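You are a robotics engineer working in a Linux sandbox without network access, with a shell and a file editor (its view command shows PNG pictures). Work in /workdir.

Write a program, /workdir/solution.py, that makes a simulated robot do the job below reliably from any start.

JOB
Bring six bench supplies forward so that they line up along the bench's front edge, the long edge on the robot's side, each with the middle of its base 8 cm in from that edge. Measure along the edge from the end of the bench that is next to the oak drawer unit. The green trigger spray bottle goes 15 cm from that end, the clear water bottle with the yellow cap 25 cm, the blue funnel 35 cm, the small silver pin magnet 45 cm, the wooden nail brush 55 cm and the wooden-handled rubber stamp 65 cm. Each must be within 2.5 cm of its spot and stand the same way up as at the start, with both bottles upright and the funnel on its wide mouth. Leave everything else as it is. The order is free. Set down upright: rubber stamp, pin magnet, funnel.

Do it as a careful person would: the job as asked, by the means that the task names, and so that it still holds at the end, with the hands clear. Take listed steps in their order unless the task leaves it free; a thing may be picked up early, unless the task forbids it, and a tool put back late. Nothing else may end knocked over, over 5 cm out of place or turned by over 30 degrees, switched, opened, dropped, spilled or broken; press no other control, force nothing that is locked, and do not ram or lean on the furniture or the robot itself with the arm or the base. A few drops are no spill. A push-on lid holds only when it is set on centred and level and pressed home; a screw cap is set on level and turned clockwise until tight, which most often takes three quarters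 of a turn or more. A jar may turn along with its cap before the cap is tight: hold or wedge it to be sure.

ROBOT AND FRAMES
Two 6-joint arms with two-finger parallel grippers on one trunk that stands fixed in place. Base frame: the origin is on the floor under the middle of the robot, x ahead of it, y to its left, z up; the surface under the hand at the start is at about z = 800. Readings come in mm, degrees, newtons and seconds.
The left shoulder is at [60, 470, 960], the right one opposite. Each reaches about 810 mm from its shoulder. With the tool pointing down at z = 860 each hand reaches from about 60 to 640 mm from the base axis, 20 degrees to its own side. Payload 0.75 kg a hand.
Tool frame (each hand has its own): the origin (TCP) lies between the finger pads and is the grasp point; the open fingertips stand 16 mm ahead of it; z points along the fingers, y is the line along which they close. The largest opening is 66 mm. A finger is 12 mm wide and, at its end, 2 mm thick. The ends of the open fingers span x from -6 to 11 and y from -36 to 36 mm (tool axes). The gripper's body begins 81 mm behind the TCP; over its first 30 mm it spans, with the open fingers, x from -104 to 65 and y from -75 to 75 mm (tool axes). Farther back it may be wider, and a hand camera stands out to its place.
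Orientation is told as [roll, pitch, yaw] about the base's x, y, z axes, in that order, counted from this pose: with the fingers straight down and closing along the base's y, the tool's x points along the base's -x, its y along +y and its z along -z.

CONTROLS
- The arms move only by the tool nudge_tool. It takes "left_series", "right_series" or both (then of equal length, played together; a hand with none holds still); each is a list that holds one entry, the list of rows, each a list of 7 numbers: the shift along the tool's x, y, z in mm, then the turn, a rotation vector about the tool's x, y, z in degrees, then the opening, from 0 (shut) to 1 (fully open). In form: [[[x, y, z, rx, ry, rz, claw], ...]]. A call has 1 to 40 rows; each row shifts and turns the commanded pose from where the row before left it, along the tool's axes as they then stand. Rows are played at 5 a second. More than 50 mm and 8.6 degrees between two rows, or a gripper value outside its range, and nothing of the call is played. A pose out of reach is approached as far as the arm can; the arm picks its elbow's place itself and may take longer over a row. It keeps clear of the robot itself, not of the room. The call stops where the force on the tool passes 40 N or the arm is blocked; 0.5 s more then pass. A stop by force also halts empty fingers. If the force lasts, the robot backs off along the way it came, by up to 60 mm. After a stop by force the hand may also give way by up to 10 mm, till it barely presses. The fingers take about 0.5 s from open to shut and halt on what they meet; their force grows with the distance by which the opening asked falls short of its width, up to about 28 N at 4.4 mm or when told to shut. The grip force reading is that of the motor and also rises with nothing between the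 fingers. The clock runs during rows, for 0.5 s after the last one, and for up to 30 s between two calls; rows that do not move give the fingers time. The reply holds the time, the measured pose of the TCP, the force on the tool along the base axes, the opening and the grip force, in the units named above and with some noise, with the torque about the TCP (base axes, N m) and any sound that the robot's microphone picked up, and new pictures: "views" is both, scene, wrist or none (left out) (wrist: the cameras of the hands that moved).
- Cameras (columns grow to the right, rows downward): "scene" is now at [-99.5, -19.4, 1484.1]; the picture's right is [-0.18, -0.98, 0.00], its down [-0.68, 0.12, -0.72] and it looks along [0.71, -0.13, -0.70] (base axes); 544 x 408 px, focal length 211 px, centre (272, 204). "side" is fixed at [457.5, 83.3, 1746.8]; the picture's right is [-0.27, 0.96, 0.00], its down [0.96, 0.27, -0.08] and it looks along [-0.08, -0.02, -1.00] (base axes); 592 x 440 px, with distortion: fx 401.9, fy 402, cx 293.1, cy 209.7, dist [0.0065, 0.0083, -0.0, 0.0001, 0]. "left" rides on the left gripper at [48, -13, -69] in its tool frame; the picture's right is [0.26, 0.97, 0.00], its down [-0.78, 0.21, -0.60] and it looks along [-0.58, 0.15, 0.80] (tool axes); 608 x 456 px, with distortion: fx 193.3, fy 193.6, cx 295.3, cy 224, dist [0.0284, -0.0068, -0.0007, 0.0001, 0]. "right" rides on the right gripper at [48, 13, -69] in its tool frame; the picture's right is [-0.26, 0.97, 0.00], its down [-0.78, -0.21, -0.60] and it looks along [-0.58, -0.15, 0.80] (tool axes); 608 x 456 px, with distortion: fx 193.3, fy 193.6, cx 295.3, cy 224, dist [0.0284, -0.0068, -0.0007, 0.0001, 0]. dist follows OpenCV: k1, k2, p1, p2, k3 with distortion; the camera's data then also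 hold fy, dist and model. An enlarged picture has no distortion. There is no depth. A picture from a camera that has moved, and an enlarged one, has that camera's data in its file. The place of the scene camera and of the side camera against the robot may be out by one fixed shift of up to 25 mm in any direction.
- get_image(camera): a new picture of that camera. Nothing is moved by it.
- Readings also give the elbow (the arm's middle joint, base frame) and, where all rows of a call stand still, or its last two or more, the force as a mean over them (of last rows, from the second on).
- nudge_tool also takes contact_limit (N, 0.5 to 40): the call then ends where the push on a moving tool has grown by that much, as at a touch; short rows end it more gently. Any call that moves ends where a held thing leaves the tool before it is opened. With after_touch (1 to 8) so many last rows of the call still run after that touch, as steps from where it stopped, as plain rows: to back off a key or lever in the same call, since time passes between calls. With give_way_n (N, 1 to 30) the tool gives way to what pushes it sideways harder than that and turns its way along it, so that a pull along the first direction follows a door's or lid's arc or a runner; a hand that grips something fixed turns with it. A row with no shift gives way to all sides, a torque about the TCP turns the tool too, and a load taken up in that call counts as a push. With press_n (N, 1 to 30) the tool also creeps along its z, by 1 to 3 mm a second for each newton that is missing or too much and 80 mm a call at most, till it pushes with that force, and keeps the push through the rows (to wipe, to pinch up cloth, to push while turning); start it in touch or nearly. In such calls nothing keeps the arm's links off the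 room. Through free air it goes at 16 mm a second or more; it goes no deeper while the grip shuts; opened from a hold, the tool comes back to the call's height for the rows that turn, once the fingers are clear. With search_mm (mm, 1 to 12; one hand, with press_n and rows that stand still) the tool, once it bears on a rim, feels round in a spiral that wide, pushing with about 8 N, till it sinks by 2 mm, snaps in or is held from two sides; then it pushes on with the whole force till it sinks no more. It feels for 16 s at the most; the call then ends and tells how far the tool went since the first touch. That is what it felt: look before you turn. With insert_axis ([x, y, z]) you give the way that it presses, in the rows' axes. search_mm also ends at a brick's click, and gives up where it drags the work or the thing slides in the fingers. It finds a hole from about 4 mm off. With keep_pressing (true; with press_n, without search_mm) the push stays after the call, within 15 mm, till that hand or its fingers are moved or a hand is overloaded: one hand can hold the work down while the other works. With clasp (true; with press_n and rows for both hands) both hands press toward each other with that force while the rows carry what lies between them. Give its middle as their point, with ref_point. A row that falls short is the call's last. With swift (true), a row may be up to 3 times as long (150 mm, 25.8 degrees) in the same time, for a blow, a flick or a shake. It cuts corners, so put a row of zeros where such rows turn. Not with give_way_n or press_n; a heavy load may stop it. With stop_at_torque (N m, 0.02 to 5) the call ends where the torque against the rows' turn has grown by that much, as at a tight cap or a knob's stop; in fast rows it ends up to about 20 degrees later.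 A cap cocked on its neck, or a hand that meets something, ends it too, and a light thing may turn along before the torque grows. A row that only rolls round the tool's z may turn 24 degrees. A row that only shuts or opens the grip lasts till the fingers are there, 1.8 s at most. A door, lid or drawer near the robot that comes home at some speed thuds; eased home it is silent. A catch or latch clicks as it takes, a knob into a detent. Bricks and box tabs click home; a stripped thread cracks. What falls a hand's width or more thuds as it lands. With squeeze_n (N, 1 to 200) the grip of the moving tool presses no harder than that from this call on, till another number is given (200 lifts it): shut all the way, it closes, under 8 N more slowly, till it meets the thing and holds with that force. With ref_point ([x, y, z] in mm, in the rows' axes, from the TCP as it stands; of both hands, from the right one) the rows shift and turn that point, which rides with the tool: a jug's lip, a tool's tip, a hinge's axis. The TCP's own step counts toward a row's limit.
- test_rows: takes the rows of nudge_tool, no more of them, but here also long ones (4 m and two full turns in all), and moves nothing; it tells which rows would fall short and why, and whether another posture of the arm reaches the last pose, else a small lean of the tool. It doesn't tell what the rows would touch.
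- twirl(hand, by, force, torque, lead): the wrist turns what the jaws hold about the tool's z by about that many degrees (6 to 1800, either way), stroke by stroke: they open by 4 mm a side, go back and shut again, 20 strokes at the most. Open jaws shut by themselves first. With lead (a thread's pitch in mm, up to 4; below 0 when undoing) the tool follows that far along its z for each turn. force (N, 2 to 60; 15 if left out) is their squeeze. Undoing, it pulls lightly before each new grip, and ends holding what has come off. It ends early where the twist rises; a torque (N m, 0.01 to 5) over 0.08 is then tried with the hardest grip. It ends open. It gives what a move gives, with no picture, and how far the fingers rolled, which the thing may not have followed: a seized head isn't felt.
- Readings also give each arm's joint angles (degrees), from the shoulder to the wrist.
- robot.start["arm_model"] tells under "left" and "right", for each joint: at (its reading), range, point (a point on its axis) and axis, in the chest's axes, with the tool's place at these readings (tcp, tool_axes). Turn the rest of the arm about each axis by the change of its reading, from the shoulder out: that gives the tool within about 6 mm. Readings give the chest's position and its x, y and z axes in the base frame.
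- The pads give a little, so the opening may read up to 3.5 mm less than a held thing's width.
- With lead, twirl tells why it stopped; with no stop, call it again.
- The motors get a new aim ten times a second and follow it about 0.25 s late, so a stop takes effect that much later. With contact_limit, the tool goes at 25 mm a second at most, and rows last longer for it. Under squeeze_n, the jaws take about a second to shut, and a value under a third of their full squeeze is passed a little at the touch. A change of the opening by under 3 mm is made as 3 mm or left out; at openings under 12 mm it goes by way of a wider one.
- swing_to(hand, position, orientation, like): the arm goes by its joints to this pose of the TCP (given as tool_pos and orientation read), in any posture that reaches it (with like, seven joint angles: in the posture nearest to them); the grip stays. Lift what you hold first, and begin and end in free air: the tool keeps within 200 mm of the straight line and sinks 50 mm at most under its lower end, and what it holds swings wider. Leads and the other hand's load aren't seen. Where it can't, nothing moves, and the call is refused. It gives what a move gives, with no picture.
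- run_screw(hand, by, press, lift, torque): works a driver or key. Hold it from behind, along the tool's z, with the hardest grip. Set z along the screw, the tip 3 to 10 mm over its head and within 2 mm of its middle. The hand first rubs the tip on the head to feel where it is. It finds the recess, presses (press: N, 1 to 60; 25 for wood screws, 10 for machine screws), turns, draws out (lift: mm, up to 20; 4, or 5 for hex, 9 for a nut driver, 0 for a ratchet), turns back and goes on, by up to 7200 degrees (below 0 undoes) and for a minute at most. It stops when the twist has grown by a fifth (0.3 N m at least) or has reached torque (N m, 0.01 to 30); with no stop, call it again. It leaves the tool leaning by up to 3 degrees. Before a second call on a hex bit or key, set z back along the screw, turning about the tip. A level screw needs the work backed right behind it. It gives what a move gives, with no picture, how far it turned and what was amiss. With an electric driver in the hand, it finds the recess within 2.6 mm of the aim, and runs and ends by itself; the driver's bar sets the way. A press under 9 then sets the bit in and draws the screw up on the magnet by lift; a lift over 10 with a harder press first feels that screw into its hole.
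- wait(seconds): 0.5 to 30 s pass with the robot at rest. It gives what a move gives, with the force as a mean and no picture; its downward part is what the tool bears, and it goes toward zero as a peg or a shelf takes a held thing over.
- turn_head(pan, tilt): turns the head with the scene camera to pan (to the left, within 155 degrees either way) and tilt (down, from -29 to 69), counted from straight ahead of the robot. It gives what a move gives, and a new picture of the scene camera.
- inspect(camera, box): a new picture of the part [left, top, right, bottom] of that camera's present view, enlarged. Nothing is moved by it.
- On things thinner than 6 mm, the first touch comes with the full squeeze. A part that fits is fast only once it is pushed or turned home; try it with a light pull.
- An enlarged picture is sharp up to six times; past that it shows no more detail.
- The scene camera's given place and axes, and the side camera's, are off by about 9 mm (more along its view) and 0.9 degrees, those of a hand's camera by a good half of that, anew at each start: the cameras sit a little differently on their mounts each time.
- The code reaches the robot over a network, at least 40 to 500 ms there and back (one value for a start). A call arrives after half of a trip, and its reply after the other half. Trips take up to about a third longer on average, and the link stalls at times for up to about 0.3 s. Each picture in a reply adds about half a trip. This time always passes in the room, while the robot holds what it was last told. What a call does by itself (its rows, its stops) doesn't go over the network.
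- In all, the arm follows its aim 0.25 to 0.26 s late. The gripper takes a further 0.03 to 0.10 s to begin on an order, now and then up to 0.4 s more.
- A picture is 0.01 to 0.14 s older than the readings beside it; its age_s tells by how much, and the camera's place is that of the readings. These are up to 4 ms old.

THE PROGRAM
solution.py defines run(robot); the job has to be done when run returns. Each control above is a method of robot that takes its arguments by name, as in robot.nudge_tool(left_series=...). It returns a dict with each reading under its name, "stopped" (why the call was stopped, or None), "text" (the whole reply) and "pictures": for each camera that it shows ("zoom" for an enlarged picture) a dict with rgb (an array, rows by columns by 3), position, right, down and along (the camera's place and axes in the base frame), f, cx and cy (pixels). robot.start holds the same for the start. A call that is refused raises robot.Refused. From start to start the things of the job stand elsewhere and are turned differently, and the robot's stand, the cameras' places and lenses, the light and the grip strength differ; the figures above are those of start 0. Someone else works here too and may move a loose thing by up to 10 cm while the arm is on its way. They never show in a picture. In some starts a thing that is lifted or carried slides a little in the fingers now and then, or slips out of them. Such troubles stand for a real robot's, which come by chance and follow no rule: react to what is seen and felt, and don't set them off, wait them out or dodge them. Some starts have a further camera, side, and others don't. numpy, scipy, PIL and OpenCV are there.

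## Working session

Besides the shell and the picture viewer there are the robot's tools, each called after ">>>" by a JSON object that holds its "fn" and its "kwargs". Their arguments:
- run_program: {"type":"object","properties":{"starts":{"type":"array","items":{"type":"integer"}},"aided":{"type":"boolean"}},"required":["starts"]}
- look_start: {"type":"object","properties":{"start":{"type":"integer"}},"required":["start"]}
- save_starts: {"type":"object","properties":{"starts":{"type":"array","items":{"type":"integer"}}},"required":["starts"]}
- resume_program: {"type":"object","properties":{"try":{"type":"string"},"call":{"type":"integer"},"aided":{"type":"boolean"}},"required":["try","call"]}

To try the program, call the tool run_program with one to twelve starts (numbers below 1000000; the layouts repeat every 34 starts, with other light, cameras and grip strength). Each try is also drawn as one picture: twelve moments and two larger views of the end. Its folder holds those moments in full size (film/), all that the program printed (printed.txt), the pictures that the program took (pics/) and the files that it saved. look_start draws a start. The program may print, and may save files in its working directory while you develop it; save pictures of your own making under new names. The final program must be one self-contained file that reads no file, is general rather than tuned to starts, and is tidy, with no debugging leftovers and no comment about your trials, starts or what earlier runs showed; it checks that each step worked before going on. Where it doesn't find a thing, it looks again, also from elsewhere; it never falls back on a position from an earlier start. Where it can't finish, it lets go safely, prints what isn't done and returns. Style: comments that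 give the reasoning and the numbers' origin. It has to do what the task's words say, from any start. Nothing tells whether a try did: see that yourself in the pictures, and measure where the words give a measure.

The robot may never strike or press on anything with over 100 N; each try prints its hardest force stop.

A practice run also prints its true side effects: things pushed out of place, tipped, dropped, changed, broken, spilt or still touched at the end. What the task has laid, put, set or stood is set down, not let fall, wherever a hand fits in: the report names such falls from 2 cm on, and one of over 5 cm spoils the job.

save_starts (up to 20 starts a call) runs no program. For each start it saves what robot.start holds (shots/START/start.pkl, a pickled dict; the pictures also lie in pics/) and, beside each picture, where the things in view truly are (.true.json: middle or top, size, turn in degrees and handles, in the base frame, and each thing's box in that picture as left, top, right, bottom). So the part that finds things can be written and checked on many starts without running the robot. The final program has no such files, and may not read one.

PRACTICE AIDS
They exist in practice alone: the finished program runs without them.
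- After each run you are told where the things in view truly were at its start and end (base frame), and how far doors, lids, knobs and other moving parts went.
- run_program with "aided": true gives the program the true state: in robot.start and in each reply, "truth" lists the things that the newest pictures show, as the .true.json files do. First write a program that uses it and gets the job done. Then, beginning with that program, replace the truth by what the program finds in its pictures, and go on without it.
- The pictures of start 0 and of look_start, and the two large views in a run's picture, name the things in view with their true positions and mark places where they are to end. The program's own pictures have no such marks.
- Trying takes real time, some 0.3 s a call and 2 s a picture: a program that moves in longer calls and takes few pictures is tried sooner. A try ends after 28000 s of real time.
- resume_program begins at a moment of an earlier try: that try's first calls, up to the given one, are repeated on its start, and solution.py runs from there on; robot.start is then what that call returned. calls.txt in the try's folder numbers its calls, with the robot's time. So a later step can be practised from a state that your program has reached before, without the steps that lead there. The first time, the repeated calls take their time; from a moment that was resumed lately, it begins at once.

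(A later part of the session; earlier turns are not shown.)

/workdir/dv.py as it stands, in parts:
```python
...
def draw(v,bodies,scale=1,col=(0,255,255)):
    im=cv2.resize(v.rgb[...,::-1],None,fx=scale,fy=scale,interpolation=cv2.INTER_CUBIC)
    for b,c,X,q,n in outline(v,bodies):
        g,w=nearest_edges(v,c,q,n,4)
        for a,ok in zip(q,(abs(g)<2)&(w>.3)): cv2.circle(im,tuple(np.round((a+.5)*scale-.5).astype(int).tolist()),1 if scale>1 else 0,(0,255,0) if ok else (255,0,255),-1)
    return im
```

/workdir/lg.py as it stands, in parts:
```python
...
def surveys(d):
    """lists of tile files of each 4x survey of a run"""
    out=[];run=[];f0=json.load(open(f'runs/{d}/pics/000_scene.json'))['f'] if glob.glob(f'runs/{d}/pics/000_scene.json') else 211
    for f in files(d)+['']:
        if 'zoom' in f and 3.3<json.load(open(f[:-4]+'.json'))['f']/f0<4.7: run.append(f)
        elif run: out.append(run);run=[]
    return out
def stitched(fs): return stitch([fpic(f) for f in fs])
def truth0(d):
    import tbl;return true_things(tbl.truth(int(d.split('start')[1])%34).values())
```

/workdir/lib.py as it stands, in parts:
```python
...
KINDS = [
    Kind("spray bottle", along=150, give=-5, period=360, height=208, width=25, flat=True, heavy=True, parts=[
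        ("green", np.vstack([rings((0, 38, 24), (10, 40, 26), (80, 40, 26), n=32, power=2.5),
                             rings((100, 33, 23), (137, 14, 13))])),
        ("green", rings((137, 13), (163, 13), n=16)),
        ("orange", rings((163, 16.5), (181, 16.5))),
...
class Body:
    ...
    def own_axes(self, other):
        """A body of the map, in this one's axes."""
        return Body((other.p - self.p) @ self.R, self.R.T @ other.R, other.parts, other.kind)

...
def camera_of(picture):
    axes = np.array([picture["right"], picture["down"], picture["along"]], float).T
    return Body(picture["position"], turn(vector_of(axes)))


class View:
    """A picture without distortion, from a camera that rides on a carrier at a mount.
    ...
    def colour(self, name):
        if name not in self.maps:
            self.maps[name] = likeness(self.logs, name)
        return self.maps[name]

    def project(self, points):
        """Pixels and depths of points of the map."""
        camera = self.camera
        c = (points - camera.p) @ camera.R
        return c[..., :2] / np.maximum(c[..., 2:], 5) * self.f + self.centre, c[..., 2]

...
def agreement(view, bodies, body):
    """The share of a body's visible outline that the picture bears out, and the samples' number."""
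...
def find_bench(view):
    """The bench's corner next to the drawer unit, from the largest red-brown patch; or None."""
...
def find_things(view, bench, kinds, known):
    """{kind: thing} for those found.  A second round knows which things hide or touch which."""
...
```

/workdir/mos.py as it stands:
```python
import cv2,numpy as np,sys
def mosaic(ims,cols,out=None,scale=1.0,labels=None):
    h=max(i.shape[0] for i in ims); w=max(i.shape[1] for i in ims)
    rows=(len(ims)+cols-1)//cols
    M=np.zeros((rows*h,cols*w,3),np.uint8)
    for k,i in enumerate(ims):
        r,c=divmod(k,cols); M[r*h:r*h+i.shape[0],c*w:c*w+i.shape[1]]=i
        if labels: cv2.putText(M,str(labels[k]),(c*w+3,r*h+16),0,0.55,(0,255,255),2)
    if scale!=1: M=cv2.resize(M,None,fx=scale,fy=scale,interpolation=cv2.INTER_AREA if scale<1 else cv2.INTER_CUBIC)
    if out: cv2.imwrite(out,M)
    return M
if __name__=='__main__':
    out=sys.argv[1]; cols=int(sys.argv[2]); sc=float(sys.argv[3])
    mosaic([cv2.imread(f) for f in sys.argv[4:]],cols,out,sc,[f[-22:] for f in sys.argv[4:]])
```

```bash
cd /workdir && rm -rf src_028 && cp -r src src_028 && tail -5 solution.py
```

```text
    try:
        job.work()
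    except (Trouble, robot.Refused) as trouble:
        print(f"Stopped: {trouble}.")
    job.report()
```

>>> {"fn": "run_program", "kwargs": {"starts": [5100,5101,5102,5103,5104,5107,5108,5109,5110,5111,5112,5130]}}

```text
start 5100: the program ran to its end; ended at 422 s after 251 calls; force stops 0; side effects: none; picture: runs/028_start5100/film.png
truly, at the start (base frame, mm): nail brush middle [438.0, 161.0, 817.0], turned -90.0 degrees; laminate bench middle [810.0, 750.0, 400.0], turned -90.0 degrees; rubber stamp middle [488.0, 177.0, 839.0], turned -90.0 degrees; steel pin magnet middle [618.0, 276.0, 813.0], turned 164.0 degrees; trigger spray bottle middle [487.0, -179.0, 912.0], turned -90.0 degrees; water bottle middle [550.0, -10.0, 906.0], turned -90.0 degrees; funnel middle [669.0, 150.0, 862.0], turned 0.0 degrees; spray bottle trigger middle [487.0, -148.0, 980.0], turned to -0.0 degrees (shut 0.0, open 20.0); lid middle [550.0, -10.0, 1010.0], turned -90.0 degrees
truly, at the end (base frame, mm): nail brush middle [350.0, 199.0, 817.0], turned -130.0 degrees; laminate bench middle [810.0, 750.0, 400.0], turned -90.0 degrees; rubber stamp middle [355.0, 295.0, 839.0], turned -90.0 degrees; steel pin magnet middle [351.0, 98.0, 813.0], turned 164.0 degrees; trigger spray bottle middle [351.0, -198.0, 912.0], turned -91.0 degrees; water bottle middle [356.0, -105.0, 906.0], turned -130.0 degrees; funnel middle [358.0, 5.0, 862.0], turned 1.0 degrees; spray bottle trigger middle [351.0, -167.0, 980.0], turned to -0.0 degrees (shut 0.0, open 20.0); lid middle [356.0, -105.0, 1010.0], turned -130.0 degrees; big amethyst cluster middle [612.0, 527.0, 829.0], turned -90.0 degrees; pale amethyst middle [659.0, 509.0, 829.0], turned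 -90.0 degrees; long dark amethyst middle [655.0, 559.0, 824.0], turned -90.0 degrees
truly, parts that move: spray bottle trigger turns from 0 (shut) to 20 (open) degrees: -0 at the start, -0 to -0 on the way, -0 at the end

start 5101: the program ran to its end; ended at 431 s after 272 calls; force stops 0; side effects: none; picture: runs/028_start5101/film.png
truly, at the start (base frame, mm): nail brush middle [372.0, 85.0, 817.0], turned -90.0 degrees; laminate bench middle [810.0, 700.0, 400.0], turned -90.0 degrees; rubber stamp middle [585.0, 244.0, 839.0], turned -90.0 degrees; steel pin magnet middle [497.0, 188.0, 813.0], turned 177.0 degrees; trigger spray bottle middle [536.0, -201.0, 912.0], turned -90.0 degrees; water bottle middle [550.0, -60.0, 906.0], turned -90.0 degrees; funnel middle [650.0, 70.0, 862.0], turned -90.0 degrees; lid middle [550.0, -60.0, 1010.0], turned -90.0 degrees; spray bottle trigger middle [536.0, -170.0, 980.0], turned to -0.0 degrees (shut 0.0, open 20.0)
truly, at the end (base frame, mm): nail brush middle [354.0, 184.0, 817.0], turned -90.0 degrees; laminate bench middle [810.0, 700.0, 400.0], turned -90.0 degrees; rubber stamp middle [352.0, 283.0, 839.0], turned -170.0 degrees; steel pin magnet middle [348.0, 87.0, 813.0], turned -172.0 degrees; trigger spray bottle middle [351.0, -213.0, 912.0], turned -91.0 degrees; water bottle middle [353.0, -116.0, 906.0], turned -170.0 degrees; funnel middle [356.0, -16.0, 862.0], turned -40.0 degrees; spray bottle trigger middle [352.0, -182.0, 980.0], turned to -0.0 degrees (shut 0.0, open 20.0); lid middle [353.0, -116.0, 1010.0], turned -170.0 degrees; big amethyst cluster middle [612.0, 477.0, 829.0], turned -90.0 degrees; pale amethyst middle [659.0, 459.0, 829.0], turned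 -90.0 degrees; long dark amethyst middle [655.0, 509.0, 824.0], turned -90.0 degrees; bismuth crystal middle [622.0, 556.0, 816.0], turned -90.0 degrees; green bismuth note middle [624.0, 570.0, 808.0], its own corners [[601.0, 593.0, 809.0], [596.0, 551.0, 808.0], [648.0, 543.0, 808.0], [646.0, 598.0, 808.0]], 100% lying open
truly, parts that move: spray bottle trigger turns from 0 (shut) to 20 (open) degrees: -0 at the start, -0 to -0 on the way, -0 at the end

start 5102: the program ran to its end; ended at 507 s after 260 calls; force stops 0; side effects: none; picture: runs/028_start5102/film.png
truly, at the start (base frame, mm): nail brush middle [342.0, 108.0, 817.0], turned -90.0 degrees; laminate bench middle [760.0, 700.0, 400.0], turned -90.0 degrees; rubber stamp middle [630.0, 199.0, 839.0], turned -90.0 degrees; steel pin magnet middle [431.0, 151.0, 813.0], turned -173.0 degrees; trigger spray bottle middle [504.0, -208.0, 912.0], turned -90.0 degrees; water bottle middle [494.0, -2.0, 906.0], turned -90.0 degrees; funnel middle [600.0, 70.0, 862.0], turned -90.0 degrees; lid middle [494.0, -2.0, 1010.0], turned -90.0 degrees; spray bottle trigger middle [504.0, -177.0, 980.0], turned to -0.0 degrees (shut 0.0, open 20.0)
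truly, at the end (base frame, mm): nail brush middle [301.0, 145.0, 817.0], turned -90.0 degrees; laminate bench middle [760.0, 700.0, 400.0], turned -90.0 degrees; rubber stamp middle [304.0, 243.0, 839.0], turned -130.0 degrees; steel pin magnet middle [299.0, 52.0, 813.0], turned -164.0 degrees; trigger spray bottle middle [301.0, -244.0, 912.0], turned -90.0 degrees; water bottle middle [301.0, -154.0, 906.0], turned -100.0 degrees; funnel middle [294.0, -55.0, 862.0], turned -139.0 degrees; spray bottle trigger middle [301.0, -214.0, 980.0], turned to -0.0 degrees (shut 0.0, open 20.0); lid middle [301.0, -154.0, 1010.0], turned -100.0 degrees; big amethyst cluster middle [562.0, 477.0, 829.0], turned -90.0 degrees; pale amethyst middle [609.0, 459.0, 829.0], turned -90.0 degrees; small bismuth bar middle [553.0, 549.0, 812.0], turned -90.0 degrees; long dark amethyst middle [605.0, 509.0, 824.0], turned -90.0 degrees; small dark amethyst middle [633.0, 451.0, 818.0], turned -90.0 degrees; green bismuth note middle [574.0, 570.0, 808.0], its own corners [[551.0, 593.0, 809.0], [546.0, 551.0, 808.0], [598.0, 543.0, 808.0], [596.0, 597.0, 808.0]], 100% lying open; alabaster slab middle [609.0, 570.0, 814.0], turned -90.0 degrees
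truly, parts that move: spray bottle trigger turns from 0 (shut) to 20 (open) degrees: -0 at the start, -0 to -0 on the way, -0 at the end
Setback: the nail brush is not where it was.

start 5103: the program ran to its end; ended at 437 s after 252 calls; force stops 0; side effects: none; picture: runs/028_start5103/film.png
truly, at the start (base frame, mm): nail brush middle [515.0, 187.0, 817.0], turned -90.0 degrees; laminate bench middle [810.0, 750.0, 400.0], turned -90.0 degrees; rubber stamp middle [491.0, 383.0, 839.0], turned -90.0 degrees; steel pin magnet middle [506.0, 272.0, 813.0], turned -30.0 degrees; trigger spray bottle middle [463.0, -109.0, 912.0], turned -90.0 degrees; water bottle middle [550.0, -10.0, 906.0], turned -90.0 degrees; funnel middle [650.0, 120.0, 862.0], turned -90.0 degrees; spray bottle trigger middle [463.0, -78.0, 980.0], turned to -0.0 degrees (shut 0.0, open 20.0); lid middle [550.0, -10.0, 1010.0], turned -90.0 degrees
truly, at the end (base frame, mm): nail brush middle [352.0, 196.0, 817.0], turned -89.0 degrees; laminate bench middle [810.0, 750.0, 400.0], turned -90.0 degrees; rubber stamp middle [352.0, 296.0, 839.0], turned -91.0 degrees; steel pin magnet middle [351.0, 101.0, 813.0], turned -28.0 degrees; trigger spray bottle middle [351.0, -197.0, 913.0], turned -90.0 degrees; water bottle middle [351.0, -108.0, 906.0], turned -129.0 degrees; funnel middle [359.0, 0.0, 862.0], turned -39.0 degrees; spray bottle trigger middle [351.0, -166.0, 980.0], turned to -0.0 degrees (shut 0.0, open 20.0); lid middle [351.0, -108.0, 1010.0], turned -129.0 degrees; big amethyst cluster middle [612.0, 527.0, 829.0], turned -90.0 degrees; pale amethyst middle [659.0, 509.0, 829.0], turned -90.0 degrees; long dark amethyst middle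 [655.0, 559.0, 824.0], turned -90.0 degrees
truly, parts that move: spray bottle trigger turns from 0 (shut) to 20 (open) degrees: -0 at the start, -0 to -0 on the way, -0 at the end

start 5104: the program ran to its end; ended at 385 s after 274 calls; force stops 0; side effects: none; picture: runs/028_start5104/film.png
truly, at the start (base frame, mm): nail brush middle [360.0, 48.0, 817.0], turned -90.0 degrees; laminate bench middle [810.0, 700.0, 400.0], turned -90.0 degrees; rubber stamp middle [581.0, 361.0, 839.0], turned -90.0 degrees; steel pin magnet middle [444.0, 208.0, 813.0], turned -151.0 degrees; trigger spray bottle middle [597.0, -244.0, 912.0], turned -90.0 degrees; water bottle middle [550.0, -60.0, 906.0], turned -90.0 degrees; funnel middle [650.0, 70.0, 862.0], turned -90.0 degrees; lid middle [550.0, -60.0, 1010.0], turned -90.0 degrees; spray bottle trigger middle [597.0, -213.0, 980.0], turned to -0.0 degrees (shut 0.0, open 20.0)
truly, at the end (base frame, mm): nail brush middle [353.0, 148.0, 817.0], turned -100.0 degrees; laminate bench middle [810.0, 700.0, 400.0], turned -90.0 degrees; rubber stamp middle [352.0, 252.0, 839.0], turned -90.0 degrees; steel pin magnet middle [351.0, 54.0, 813.0], turned -122.0 degrees; trigger spray bottle middle [361.0, -250.0, 912.0], turned -149.0 degrees; water bottle middle [353.0, -154.0, 906.0], turned -99.0 degrees; funnel middle [342.0, -53.0, 862.0], turned -139.0 degrees; spray bottle trigger middle [387.0, -235.0, 980.0], turned to -0.0 degrees (shut 0.0, open 20.0); lid middle [353.0, -154.0, 1010.0], turned -99.0 degrees; big amethyst cluster middle [612.0, 477.0, 829.0], turned -90.0 degrees; pale amethyst middle [659.0, 459.0, 829.0], turned -90.0 degrees; small bismuth bar middle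 [603.0, 549.0, 812.0], turned -90.0 degrees; long dark amethyst middle [655.0, 509.0, 824.0], turned -90.0 degrees; bismuth crystal middle [622.0, 556.0, 816.0], turned -90.0 degrees; green bismuth note middle [624.0, 570.0, 808.0], its own corners [[601.0, 593.0, 809.0], [596.0, 551.0, 808.0], [648.0, 543.0, 808.0], [646.0, 598.0, 808.0]], 100% lying open
truly, parts that move: spray bottle trigger turns from 0 (shut) to 20 (open) degrees: -0 at the start, -0 to -0 on the way, -0 at the end

start 5107: the program ran to its end; ended at 358 s after 236 calls; force stops 0; side effects: none; picture: runs/028_start5107/film.png
truly, at the start (base frame, mm): nail brush middle [354.0, 69.0, 817.0], turned -90.0 degrees; laminate bench middle [760.0, 700.0, 400.0], turned -90.0 degrees; rubber stamp middle [528.0, 318.0, 839.0], turned -90.0 degrees; steel pin magnet middle [394.0, 154.0, 813.0], turned -39.0 degrees; trigger spray bottle middle [443.0, -260.0, 912.0], turned -90.0 degrees; water bottle middle [500.0, -60.0, 906.0], turned -90.0 degrees; funnel middle [600.0, 70.0, 862.0], turned -90.0 degrees; lid middle [500.0, -60.0, 1010.0], turned -90.0 degrees; spray bottle trigger middle [443.0, -229.0, 980.0], turned to -0.0 degrees (shut 0.0, open 20.0)
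truly, at the end (base frame, mm): nail brush middle [300.0, 149.0, 817.0], turned -80.0 degrees; laminate bench middle [760.0, 700.0, 400.0], turned -90.0 degrees; rubber stamp middle [303.0, 246.0, 839.0], turned -90.0 degrees; steel pin magnet middle [303.0, 50.0, 813.0], turned -19.0 degrees; trigger spray bottle middle [300.0, -247.0, 912.0], turned -91.0 degrees; water bottle middle [301.0, -154.0, 906.0], turned -159.0 degrees; funnel middle [295.0, -55.0, 862.0], turned -140.0 degrees; spray bottle trigger middle [300.0, -216.0, 980.0], turned to -0.0 degrees (shut 0.0, open 20.0); lid middle [301.0, -154.0, 1010.0], turned -159.0 degrees; big amethyst cluster middle [562.0, 477.0, 829.0], turned -90.0 degrees; pale amethyst middle [609.0, 459.0, 829.0], turned -90.0 degrees; long dark amethyst middle [605.0, 509.0, 824.0], turned -90.0 degrees; green bismuth note middle [574.0, 570.0, 808.0], its own corners [[551.0, 593.0, 809.0], [546.0, 551.0, 808.0], [598.0, 543.0, 808.0], [596.0, 597.0, 808.0]], 100% lying open; alabaster slab middle [609.0, 570.0, 814.0], turned -90.0 degrees; peach stilbite on basalt middle [569.0, 632.0, 820.0], turned -90.0 degrees; grey and purple jasper middle [669.0, 471.0, 822.0], turned -90.0 degrees
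truly, parts that move: spray bottle trigger turns from 0 (shut) to 20 (open) degrees: -0 at the start, -0 to -0 on the way, -0 at the end

start 5108: the program ran to its end; ended at 381 s after 253 calls; force stops 0; side effects: none; picture: runs/028_start5108/film.png
truly, at the start (base frame, mm): nail brush middle [352.0, 225.0, 817.0], turned -90.0 degrees; laminate bench middle [760.0, 800.0, 400.0], turned -90.0 degrees; rubber stamp middle [640.0, 332.0, 839.0], turned -90.0 degrees; steel pin magnet middle [490.0, 338.0, 813.0], turned -45.0 degrees; trigger spray bottle middle [428.0, -35.0, 912.0], turned -90.0 degrees; water bottle middle [500.0, 40.0, 906.0], turned -90.0 degrees; funnel middle [598.0, 171.0, 862.0], turned -180.0 degrees; spray bottle trigger middle [428.0, -4.0, 980.0], turned to -0.0 degrees (shut 0.0, open 20.0); lid middle [500.0, 40.0, 1010.0], turned -90.0 degrees; measuring jug middle [700.0, -170.0, 872.0], turned -90.0 degrees; big amethyst cluster middle [562.0, 577.0, 829.0], turned -90.0 degrees
truly, at the end (base frame, mm): nail brush middle [304.0, 247.0, 817.0], turned -89.0 degrees; laminate bench middle [760.0, 800.0, 400.0], turned -90.0 degrees; rubber stamp middle [303.0, 348.0, 839.0], turned -170.0 degrees; steel pin magnet middle [300.0, 152.0, 813.0], turned -45.0 degrees; trigger spray bottle middle [294.0, -152.0, 912.0], turned -51.0 degrees; water bottle middle [301.0, -51.0, 906.0], turned -101.0 degrees; funnel middle [292.0, 55.0, 862.0], turned -179.0 degrees; spray bottle trigger middle [275.0, -128.0, 980.0], turned to -0.0 degrees (shut 0.0, open 20.0); big amethyst cluster middle [562.0, 577.0, 829.0], turned -90.0 degrees; pale amethyst middle [609.0, 559.0, 829.0], turned -90.0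 degrees; long dark amethyst middle [605.0, 609.0, 824.0], turned -90.0 degrees; lid middle [301.0, -51.0, 1010.0], turned -101.0 degrees
truly, parts that move: spray bottle trigger turns from 0 (shut) to 20 (open) degrees: -0 at the start, -0 to -0 on the way, -0 at the end

start 5109: the program ran to its end; ended at 462 s after 307 calls; force stops 0; side effects: none; picture: runs/028_start5109/film.png
truly, at the start (base frame, mm): nail brush middle [440.0, 159.0, 817.0], turned -90.0 degrees; laminate bench middle [860.0, 800.0, 400.0], turned -90.0 degrees; rubber stamp middle [585.0, 191.0, 839.0], turned -90.0 degrees; steel pin magnet middle [627.0, 270.0, 813.0], turned -161.0 degrees; trigger spray bottle middle [498.0, -7.0, 912.0], turned -90.0 degrees; water bottle middle [600.0, 40.0, 906.0], turned -90.0 degrees; funnel middle [700.0, 170.0, 862.0], turned -90.0 degrees; spray bottle trigger middle [498.0, 24.0, 980.0], turned to -0.0 degrees (shut 0.0, open 20.0); lid middle [600.0, 40.0, 1010.0], turned -90.0 degrees
truly, at the end (base frame, mm): nail brush middle [399.0, 248.0, 817.0], turned -50.0 degrees; laminate bench middle [860.0, 800.0, 400.0], turned -90.0 degrees; rubber stamp middle [403.0, 346.0, 839.0], turned -90.0 degrees; steel pin magnet middle [401.0, 150.0, 813.0], turned -121.0 degrees; trigger spray bottle middle [402.0, -143.0, 912.0], turned -100.0 degrees; water bottle middle [400.0, -54.0, 906.0], turned -140.0 degrees; funnel middle [409.0, 47.0, 862.0], turned -48.0 degrees; spray bottle trigger middle [408.0, -113.0, 980.0], turned to -0.0 degrees (shut 0.0, open 20.0); lid middle [400.0, -54.0, 1010.0], turned -140.0 degrees; big amethyst cluster middle [662.0, 577.0, 829.0], turned -90.0 degrees
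truly, parts that move: spray bottle trigger turns from 0 (shut) to 20 (open) degrees: -0 at the start, -0 to -0 on the way, -0 at the end

start 5110: the program ran to its end; ended at 370 s after 242 calls; force stops 0; side effects: none; picture: runs/028_start5110/film.png
truly, at the start (base frame, mm): nail brush middle [406.0, 47.0, 817.0], turned -90.0 degrees; laminate bench middle [760.0, 700.0, 400.0], turned -90.0 degrees; rubber stamp middle [405.0, 325.0, 839.0], turned -90.0 degrees; steel pin magnet middle [620.0, 189.0, 813.0], turned -11.0 degrees; trigger spray bottle middle [509.0, -146.0, 912.0], turned -90.0 degrees; water bottle middle [385.0, -99.0, 906.0], turned -180.0 degrees; funnel middle [600.0, 70.0, 862.0], turned -90.0 degrees; lid middle [385.0, -99.0, 1010.0], turned -180.0 degrees; spray bottle trigger middle [509.0, -115.0, 980.0], turned to -0.0 degrees (shut 0.0, open 20.0); measuring jug middle [700.0, -270.0, 872.0], turned -90.0 degrees
truly, at the end (base frame, mm): nail brush middle [302.0, 149.0, 817.0], turned -10.0 degrees; laminate bench middle [760.0, 700.0, 400.0], turned -90.0 degrees; rubber stamp middle [303.0, 251.0, 839.0], turned -90.0 degrees; steel pin magnet middle [302.0, 53.0, 813.0], turned -42.0 degrees; trigger spray bottle middle [303.0, -244.0, 912.0], turned -90.0 degrees; water bottle middle [305.0, -154.0, 906.0], turned -180.0 degrees; funnel middle [295.0, -55.0, 862.0], turned -139.0 degrees; spray bottle trigger middle [303.0, -213.0, 980.0], turned to -0.0 degrees (shut 0.0, open 20.0); lid middle [305.0, -154.0, 1010.0], turned -180.0 degrees; big amethyst cluster middle [562.0, 477.0, 829.0], turned -90.0 degrees; pale amethyst middle [609.0, 459.0, 829.0], turned -90.0 degrees;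 long dark amethyst middle [605.0, 509.0, 824.0], turned -90.0 degrees; grey and purple jasper middle [669.0, 472.0, 822.0], turned -90.0 degrees; white magnesite slab middle [633.0, 575.0, 815.0], turned -90.0 degrees
truly, parts that move: spray bottle trigger turns from 0 (shut) to 20 (open) degrees: -0 at the start, -0 to -0 on the way, -0 at the end

start 5111: the program ran to its end; ended at 550 s after 269 calls; force stops 0; side effects: none; picture: runs/028_start5111/film.png
truly, at the start (base frame, mm): nail brush middle [368.0, 43.0, 817.0], turned -90.0 degrees; laminate bench middle [810.0, 750.0, 400.0], turned -90.0 degrees; rubber stamp middle [462.0, 409.0, 839.0], turned -90.0 degrees; steel pin magnet middle [630.0, 241.0, 813.0], turned -155.0 degrees; trigger spray bottle middle [528.0, -136.0, 912.0], turned -90.0 degrees; water bottle middle [550.0, -10.0, 906.0], turned -90.0 degrees; funnel middle [635.0, 126.0, 862.0], turned 90.0 degrees; spray bottle trigger middle [528.0, -105.0, 980.0], turned to -0.0 degrees (shut 0.0, open 20.0); lid middle [550.0, -10.0, 1010.0], turned -90.0 degrees
truly, at the end (base frame, mm): nail brush middle [351.0, 197.0, 817.0], turned -90.0 degrees; laminate bench middle [810.0, 750.0, 400.0], turned -90.0 degrees; rubber stamp middle [351.0, 300.0, 839.0], turned -91.0 degrees; steel pin magnet middle [351.0, 107.0, 813.0], turned -155.0 degrees; trigger spray bottle middle [354.0, -199.0, 912.0], turned -130.0 degrees; water bottle middle [350.0, -110.0, 906.0], turned -50.0 degrees; funnel middle [358.0, 13.0, 862.0], turned 50.0 degrees; spray bottle trigger middle [373.0, -176.0, 980.0], turned to -0.0 degrees (shut 0.0, open 20.0); lid middle [350.0, -110.0, 1010.0], turned -50.0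 degrees; big amethyst cluster middle [612.0, 527.0, 829.0], turned -90.0 degrees; pale amethyst middle [659.0, 509.0, 829.0], turned -90.0 degrees; small bismuth bar middle [603.0, 599.0, 812.0], turned -90.0 degrees; long dark amethyst middle [655.0, 559.0, 824.0], turned -90.0 degrees; bismuth crystal middle [622.0, 606.0, 816.0], turned -90.0 degrees; small dark amethyst middle [683.0, 501.0, 818.0], turned -90.0 degrees; green bismuth note middle [624.0, 620.0, 808.0], its own corners [[601.0, 643.0, 809.0], [596.0, 601.0, 808.0], [648.0, 593.0, 808.0], [646.0, 647.0, 808.0]], 100% lying open
truly, parts that move: spray bottle trigger turns from 0 (shut) to 20 (open) degrees: -0 at the start, -0 to -0 on the way, -0 at the end
Setback: the pin magnet is not where it was.

start 5112: the program ran to its end; ended at 364 s after 243 calls; force stops 0; side effects: none; picture: runs/028_start5112/film.png
truly, at the start (base frame, mm): nail brush middle [489.0, 215.0, 817.0], turned -90.0 degrees; laminate bench middle [810.0, 800.0, 400.0], turned -90.0 degrees; rubber stamp middle [652.0, 344.0, 839.0], turned -90.0 degrees; steel pin magnet middle [440.0, 254.0, 813.0], turned -24.0 degrees; trigger spray bottle middle [492.0, -54.0, 912.0], turned -90.0 degrees; water bottle middle [504.0, 48.0, 906.0], turned 90.0 degrees; funnel middle [650.0, 170.0, 862.0], turned -90.0 degrees; spray bottle trigger middle [492.0, -23.0, 980.0], turned to -0.0 degrees (shut 0.0, open 20.0); lid middle [504.0, 48.0, 1010.0], turned 90.0 degrees; measuring jug middle [750.0, -170.0, 872.0], turned -90.0 degrees
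truly, at the end (base frame, mm): nail brush middle [353.0, 249.0, 817.0], turned -128.0 degrees; laminate bench middle [810.0, 800.0, 400.0], turned -90.0 degrees; rubber stamp middle [353.0, 349.0, 839.0], turned -90.0 degrees; steel pin magnet middle [353.0, 151.0, 813.0], turned -24.0 degrees; trigger spray bottle middle [359.0, -151.0, 912.0], turned -150.0 degrees; water bottle middle [346.0, -54.0, 906.0], turned 90.0 degrees; funnel middle [344.0, 48.0, 862.0], turned -140.0 degrees; spray bottle trigger middle [386.0, -136.0, 980.0], turned to -0.0 degrees (shut 0.0, open 20.0); big amethyst cluster middle [612.0, 577.0, 829.0], turned -90.0 degrees; lid middle [346.0, -54.0, 1010.0], turned 90.0 degrees; pale amethyst middle [659.0, 559.0, 829.0], turned -90.0 degrees
truly, parts that move: spray bottle trigger turns from 0 (shut) to 20 (open) degrees: -0 at the start, -0 to -0 on the way, -0 at the end

start 5130: the program ran to its end; ended at 420 s after 253 calls; force stops 0; side effects: none; picture: runs/028_start5130/film.png
truly, at the start (base frame, mm): nail brush middle [407.0, 81.0, 817.0], turned -90.0 degrees; laminate bench middle [810.0, 800.0, 400.0], turned -90.0 degrees; rubber stamp middle [512.0, 455.0, 839.0], turned -90.0 degrees; steel pin magnet middle [490.0, 308.0, 813.0], turned -121.0 degrees; trigger spray bottle middle [426.0, -62.0, 912.0], turned -90.0 degrees; water bottle middle [548.0, -15.0, 906.0], turned -90.0 degrees; funnel middle [650.0, 170.0, 862.0], turned -90.0 degrees; spray bottle trigger middle [426.0, -31.0, 980.0], turned to -0.0 degrees (shut 0.0, open 20.0); lid middle [548.0, -15.0, 1010.0], turned -90.0 degrees
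truly, at the end (base frame, mm): nail brush middle [351.0, 250.0, 817.0], turned -90.0 degrees; laminate bench middle [810.0, 800.0, 400.0], turned -90.0 degrees; rubber stamp middle [354.0, 349.0, 839.0], turned -90.0 degrees; steel pin magnet middle [353.0, 154.0, 813.0], turned -120.0 degrees; trigger spray bottle middle [349.0, -144.0, 912.0], turned -90.0 degrees; water bottle middle [348.0, -48.0, 906.0], turned -148.0 degrees; funnel middle [359.0, 49.0, 862.0], turned -46.0 degrees; spray bottle trigger middle [349.0, -114.0, 980.0], turned to -0.0 degrees (shut 0.0, open 20.0); big amethyst cluster middle [612.0, 577.0, 829.0], turned -90.0 degrees; pale amethyst middle [659.0, 559.0, 829.0], turned -90.0 degrees; lid middle [348.0, -48.0, 1010.0], turned -148.0 degrees
truly, parts that move: spray bottle trigger turns from 0 (shut) to 20 (open) degrees: -0 at the start, -0 to -0 on the way, -0 at the end
```

```bash
cd /workdir; ls runs/028_start5101/pics | head -50 | tr '\n' ' '; cat lg.py; cat dv.py; cat runs/028_start5101/pics/$(ls runs/028_start5101/pics | grep zoom.json | head -1)
```

```text
000_left.json 000_left.png 000_right.json 000_right.png 000_scene.json 000_scene.png 000_side.json 000_side.png 005_left.json 005_left.png 007_left.json 007_left.png 010_left.json 010_left.png 016_right.json 016_right.png 018_right.json 018_right.png 021_right.json 021_right.png 022_scene.json 022_scene.png 023_zoom.json 023_zoom.png 024_zoom.json 024_zoom.png 025_zoom.json 025_zoom.png 026_zoom.json 026_zoom.png 027_zoom.json 027_zoom.png 028_zoom.json 028_zoom.png 032_left.json 032_left.png 037_right.json 037_right.png 044_zoom.json 044_zoom.png 045_zoom.json 045_zoom.png 049_left.json 049_left.png 052_left.json 052_left.png 061_left.json 061_left.png 065_left.json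 065_left.png import resource;resource.setrlimit(resource.RLIMIT_DATA,(1500<<20,)*2)
from dv import *
import sys
def load(d):
    f=glob.glob(f'runs/{d}/log.pkl' if '_' in d else f'runs/{d}*/log.pkl')[0];L,V=pickle.load(open(f,'rb'))
    files=sorted([x for x in glob.glob(f[:-7]+'pics/*.png') if '/000_' not in x],key=lambda x:int(x.split('/')[-1].split('_')[0]))
    for k,a,r in L[1:]:
        for p in (r.get('pictures') or {}).values(): p['file']=files.pop(0) if files else None
    return L,V
def pic(r,k=None):
    p=r['pictures'][k] if k else list(r['pictures'].values())[0]
    return dict(p,rgb=cv2.imread(p['file'])[...,::-1].copy())
def wview(L,V,n):
    _,p,R,mp,mR,w,bs,held,q=[v for v in V if v[0]==n][0]
    B=[Body(p_,R_,kind=K[k]) if k else Body(p_,R_,BENCH) for k,p_,R_ in bs];tool=Body(p,R)
    v=View(pic(L[n][2]),tool,Body(mp,mR));F=[tool.carry(f) for f in fingers(w)]
    if held: B.append(tool.carry(Body(held[1],held[2],kind=K[held[0]])))
    return v,B,F
def show(d,ns,cols=3,scale=1):
    L,V=load(d);ims=[]
    for n in ns:
        v,B,F=wview(L,V,n);ims.append(draw(v,B+F))
    mosaic(ims,cols,'v/a.png',scale,ns)
def qof(r,h):
    j=r[h+'_joint angles'];s=1 if h=='right' else -1
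    return np.array([s*j[0],j[1],j[3],s*j[4],j[5],s*j[6]])
if __name__=='__main__': show(sys.argv[1],list(map(int,sys.argv[2:])))
def fpic(f):
    j={k:np.array(v) if isinstance(v,list) else v for k,v in json.load(open(f[:-4]+'.json')).items()};j['rgb']=cv2.imread(f)[...,::-1].copy();return j
def files(d): return sorted([x for x in glob.glob(f'runs/{d}/pics/*.png') if '/000_' not in x],key=lambda x:int(x.split('/')[-1].split('_')[0]))
def surveys(d):
    """lists of tile files of each 4x survey of a run"""
    out=[];run=[];f0=json.load(open(f'runs/{d}/pics/000_scene.json'))['f'] if glob.glob(f'runs/{d}/pics/000_scene.json') else 211
    for f in files(d)+['']:
        if 'zoom' in f and 3.3<json.load(open(f[:-4]+'.json'))['f']/f0<4.7: run.append(f)
        elif run: out.append(run);run=[]
    return out
def stitched(fs): return stitch([fpic(f) for f in fs])
def truth0(d):
    import tbl;return true_things(tbl.truth(int(d.split('start')[1])%34).values())
import pickle,glob,json,time
from lib import *
from mos import mosaic
np.set_printoptions(precision=1,suppress=True,linewidth=200)
TN={'trigger spray bottle':'spray bottle','water bottle':'water bottle','funnel':'funnel','nail brush':'nail brush','rubber stamp':'rubber stamp','steel pin magnet':'pin magnet'}
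K={k.name:k for k in KINDS};AX={'funnel':-10,'spray bottle':9.5}
def true_things(tr):
    out={}
    for t in tr:
        if t['name'] in TN:
            n=TN[t['name']];R=about(2,t['yaw']);out[n]=Body(np.array([*t['centre'][:2],t['foot_top_z'][0]])+R[:,0]*AX.get(n,0),R,kind=K[n]);out[n].tilt=t['tilt']
        if t['name']=='laminate bench': out['bench']=Body([t['centre'][0]-540,t['centre'][1]-1100,800],np.eye(3),BENCH)
    return out
def draw(v,bodies,scale=1,col=(0,255,255)):
    im=cv2.resize(v.rgb[...,::-1],None,fx=scale,fy=scale,interpolation=cv2.INTER_CUBIC)
    for b,c,X,q,n in outline(v,bodies):
        g,w=nearest_edges(v,c,q,n,4)
        for a,ok in zip(q,(abs(g)<2)&(w>.3)): cv2.circle(im,tuple(np.round((a+.5)*scale-.5).astype(int).tolist()),1 if scale>1 else 0,(0,255,0) if ok else (255,0,255),-1)
    return im
{"position": [-103.2, 9.0, 1476.9], "right": [0.0862, -0.9963, 0.0], "down": [-0.7395, -0.064, -0.6701], "along": [0.6676, 0.0578, -0.7423], "f": 951.8, "cx": 636.0, "cy": 344.0, "age_s": 0.024}
```

```bash
cd /workdir && cat > t35.py <<'E'
from lg import *
import lib
d=sys.argv[1]
p=stitched(surveys(d)[0]);v=View(p,camera_of(p));T=truth0(d)
b=find_bench(v);print(b.p,b.yaw,agreement(v,[b],b),T['bench'].p)
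th=find_things(v,b,KINDS,[])
for k,t in th.items(): print(k.name,b.own_axes(t).p[:2]-T['bench'].own_axes(T[k.name]).p[:2])
c=v.project(b.p)[0].astype(int)
im=draw(v,[b]);m=(v.colour('top')*255).astype(np.uint8)
box=np.s_[max(c[1]-520,0):c[1]+80,max(c[0]-450,0):c[0]+120]
cv2.imwrite('v/a.png',np.hstack([im[box],cv2.cvtColor(m,cv2.COLOR_GRAY2BGR)[box]]))
E
python3 t35.py 028_start5101
```

```text
[ 283.2 -367.4  800. ] 0.7596657881571126 (np.float64(0.5900996288494951), 830) [ 270. -400.  800.]
spray bottle [ 12.1 -31. ]
water bottle [ 14.  -26.1]
funnel [ 10.8 -21.8]
rubber stamp [ 12.2 -15.7]
nail brush [  3.4 -22. ]
pin magnet [  7.6 -17.6]
```

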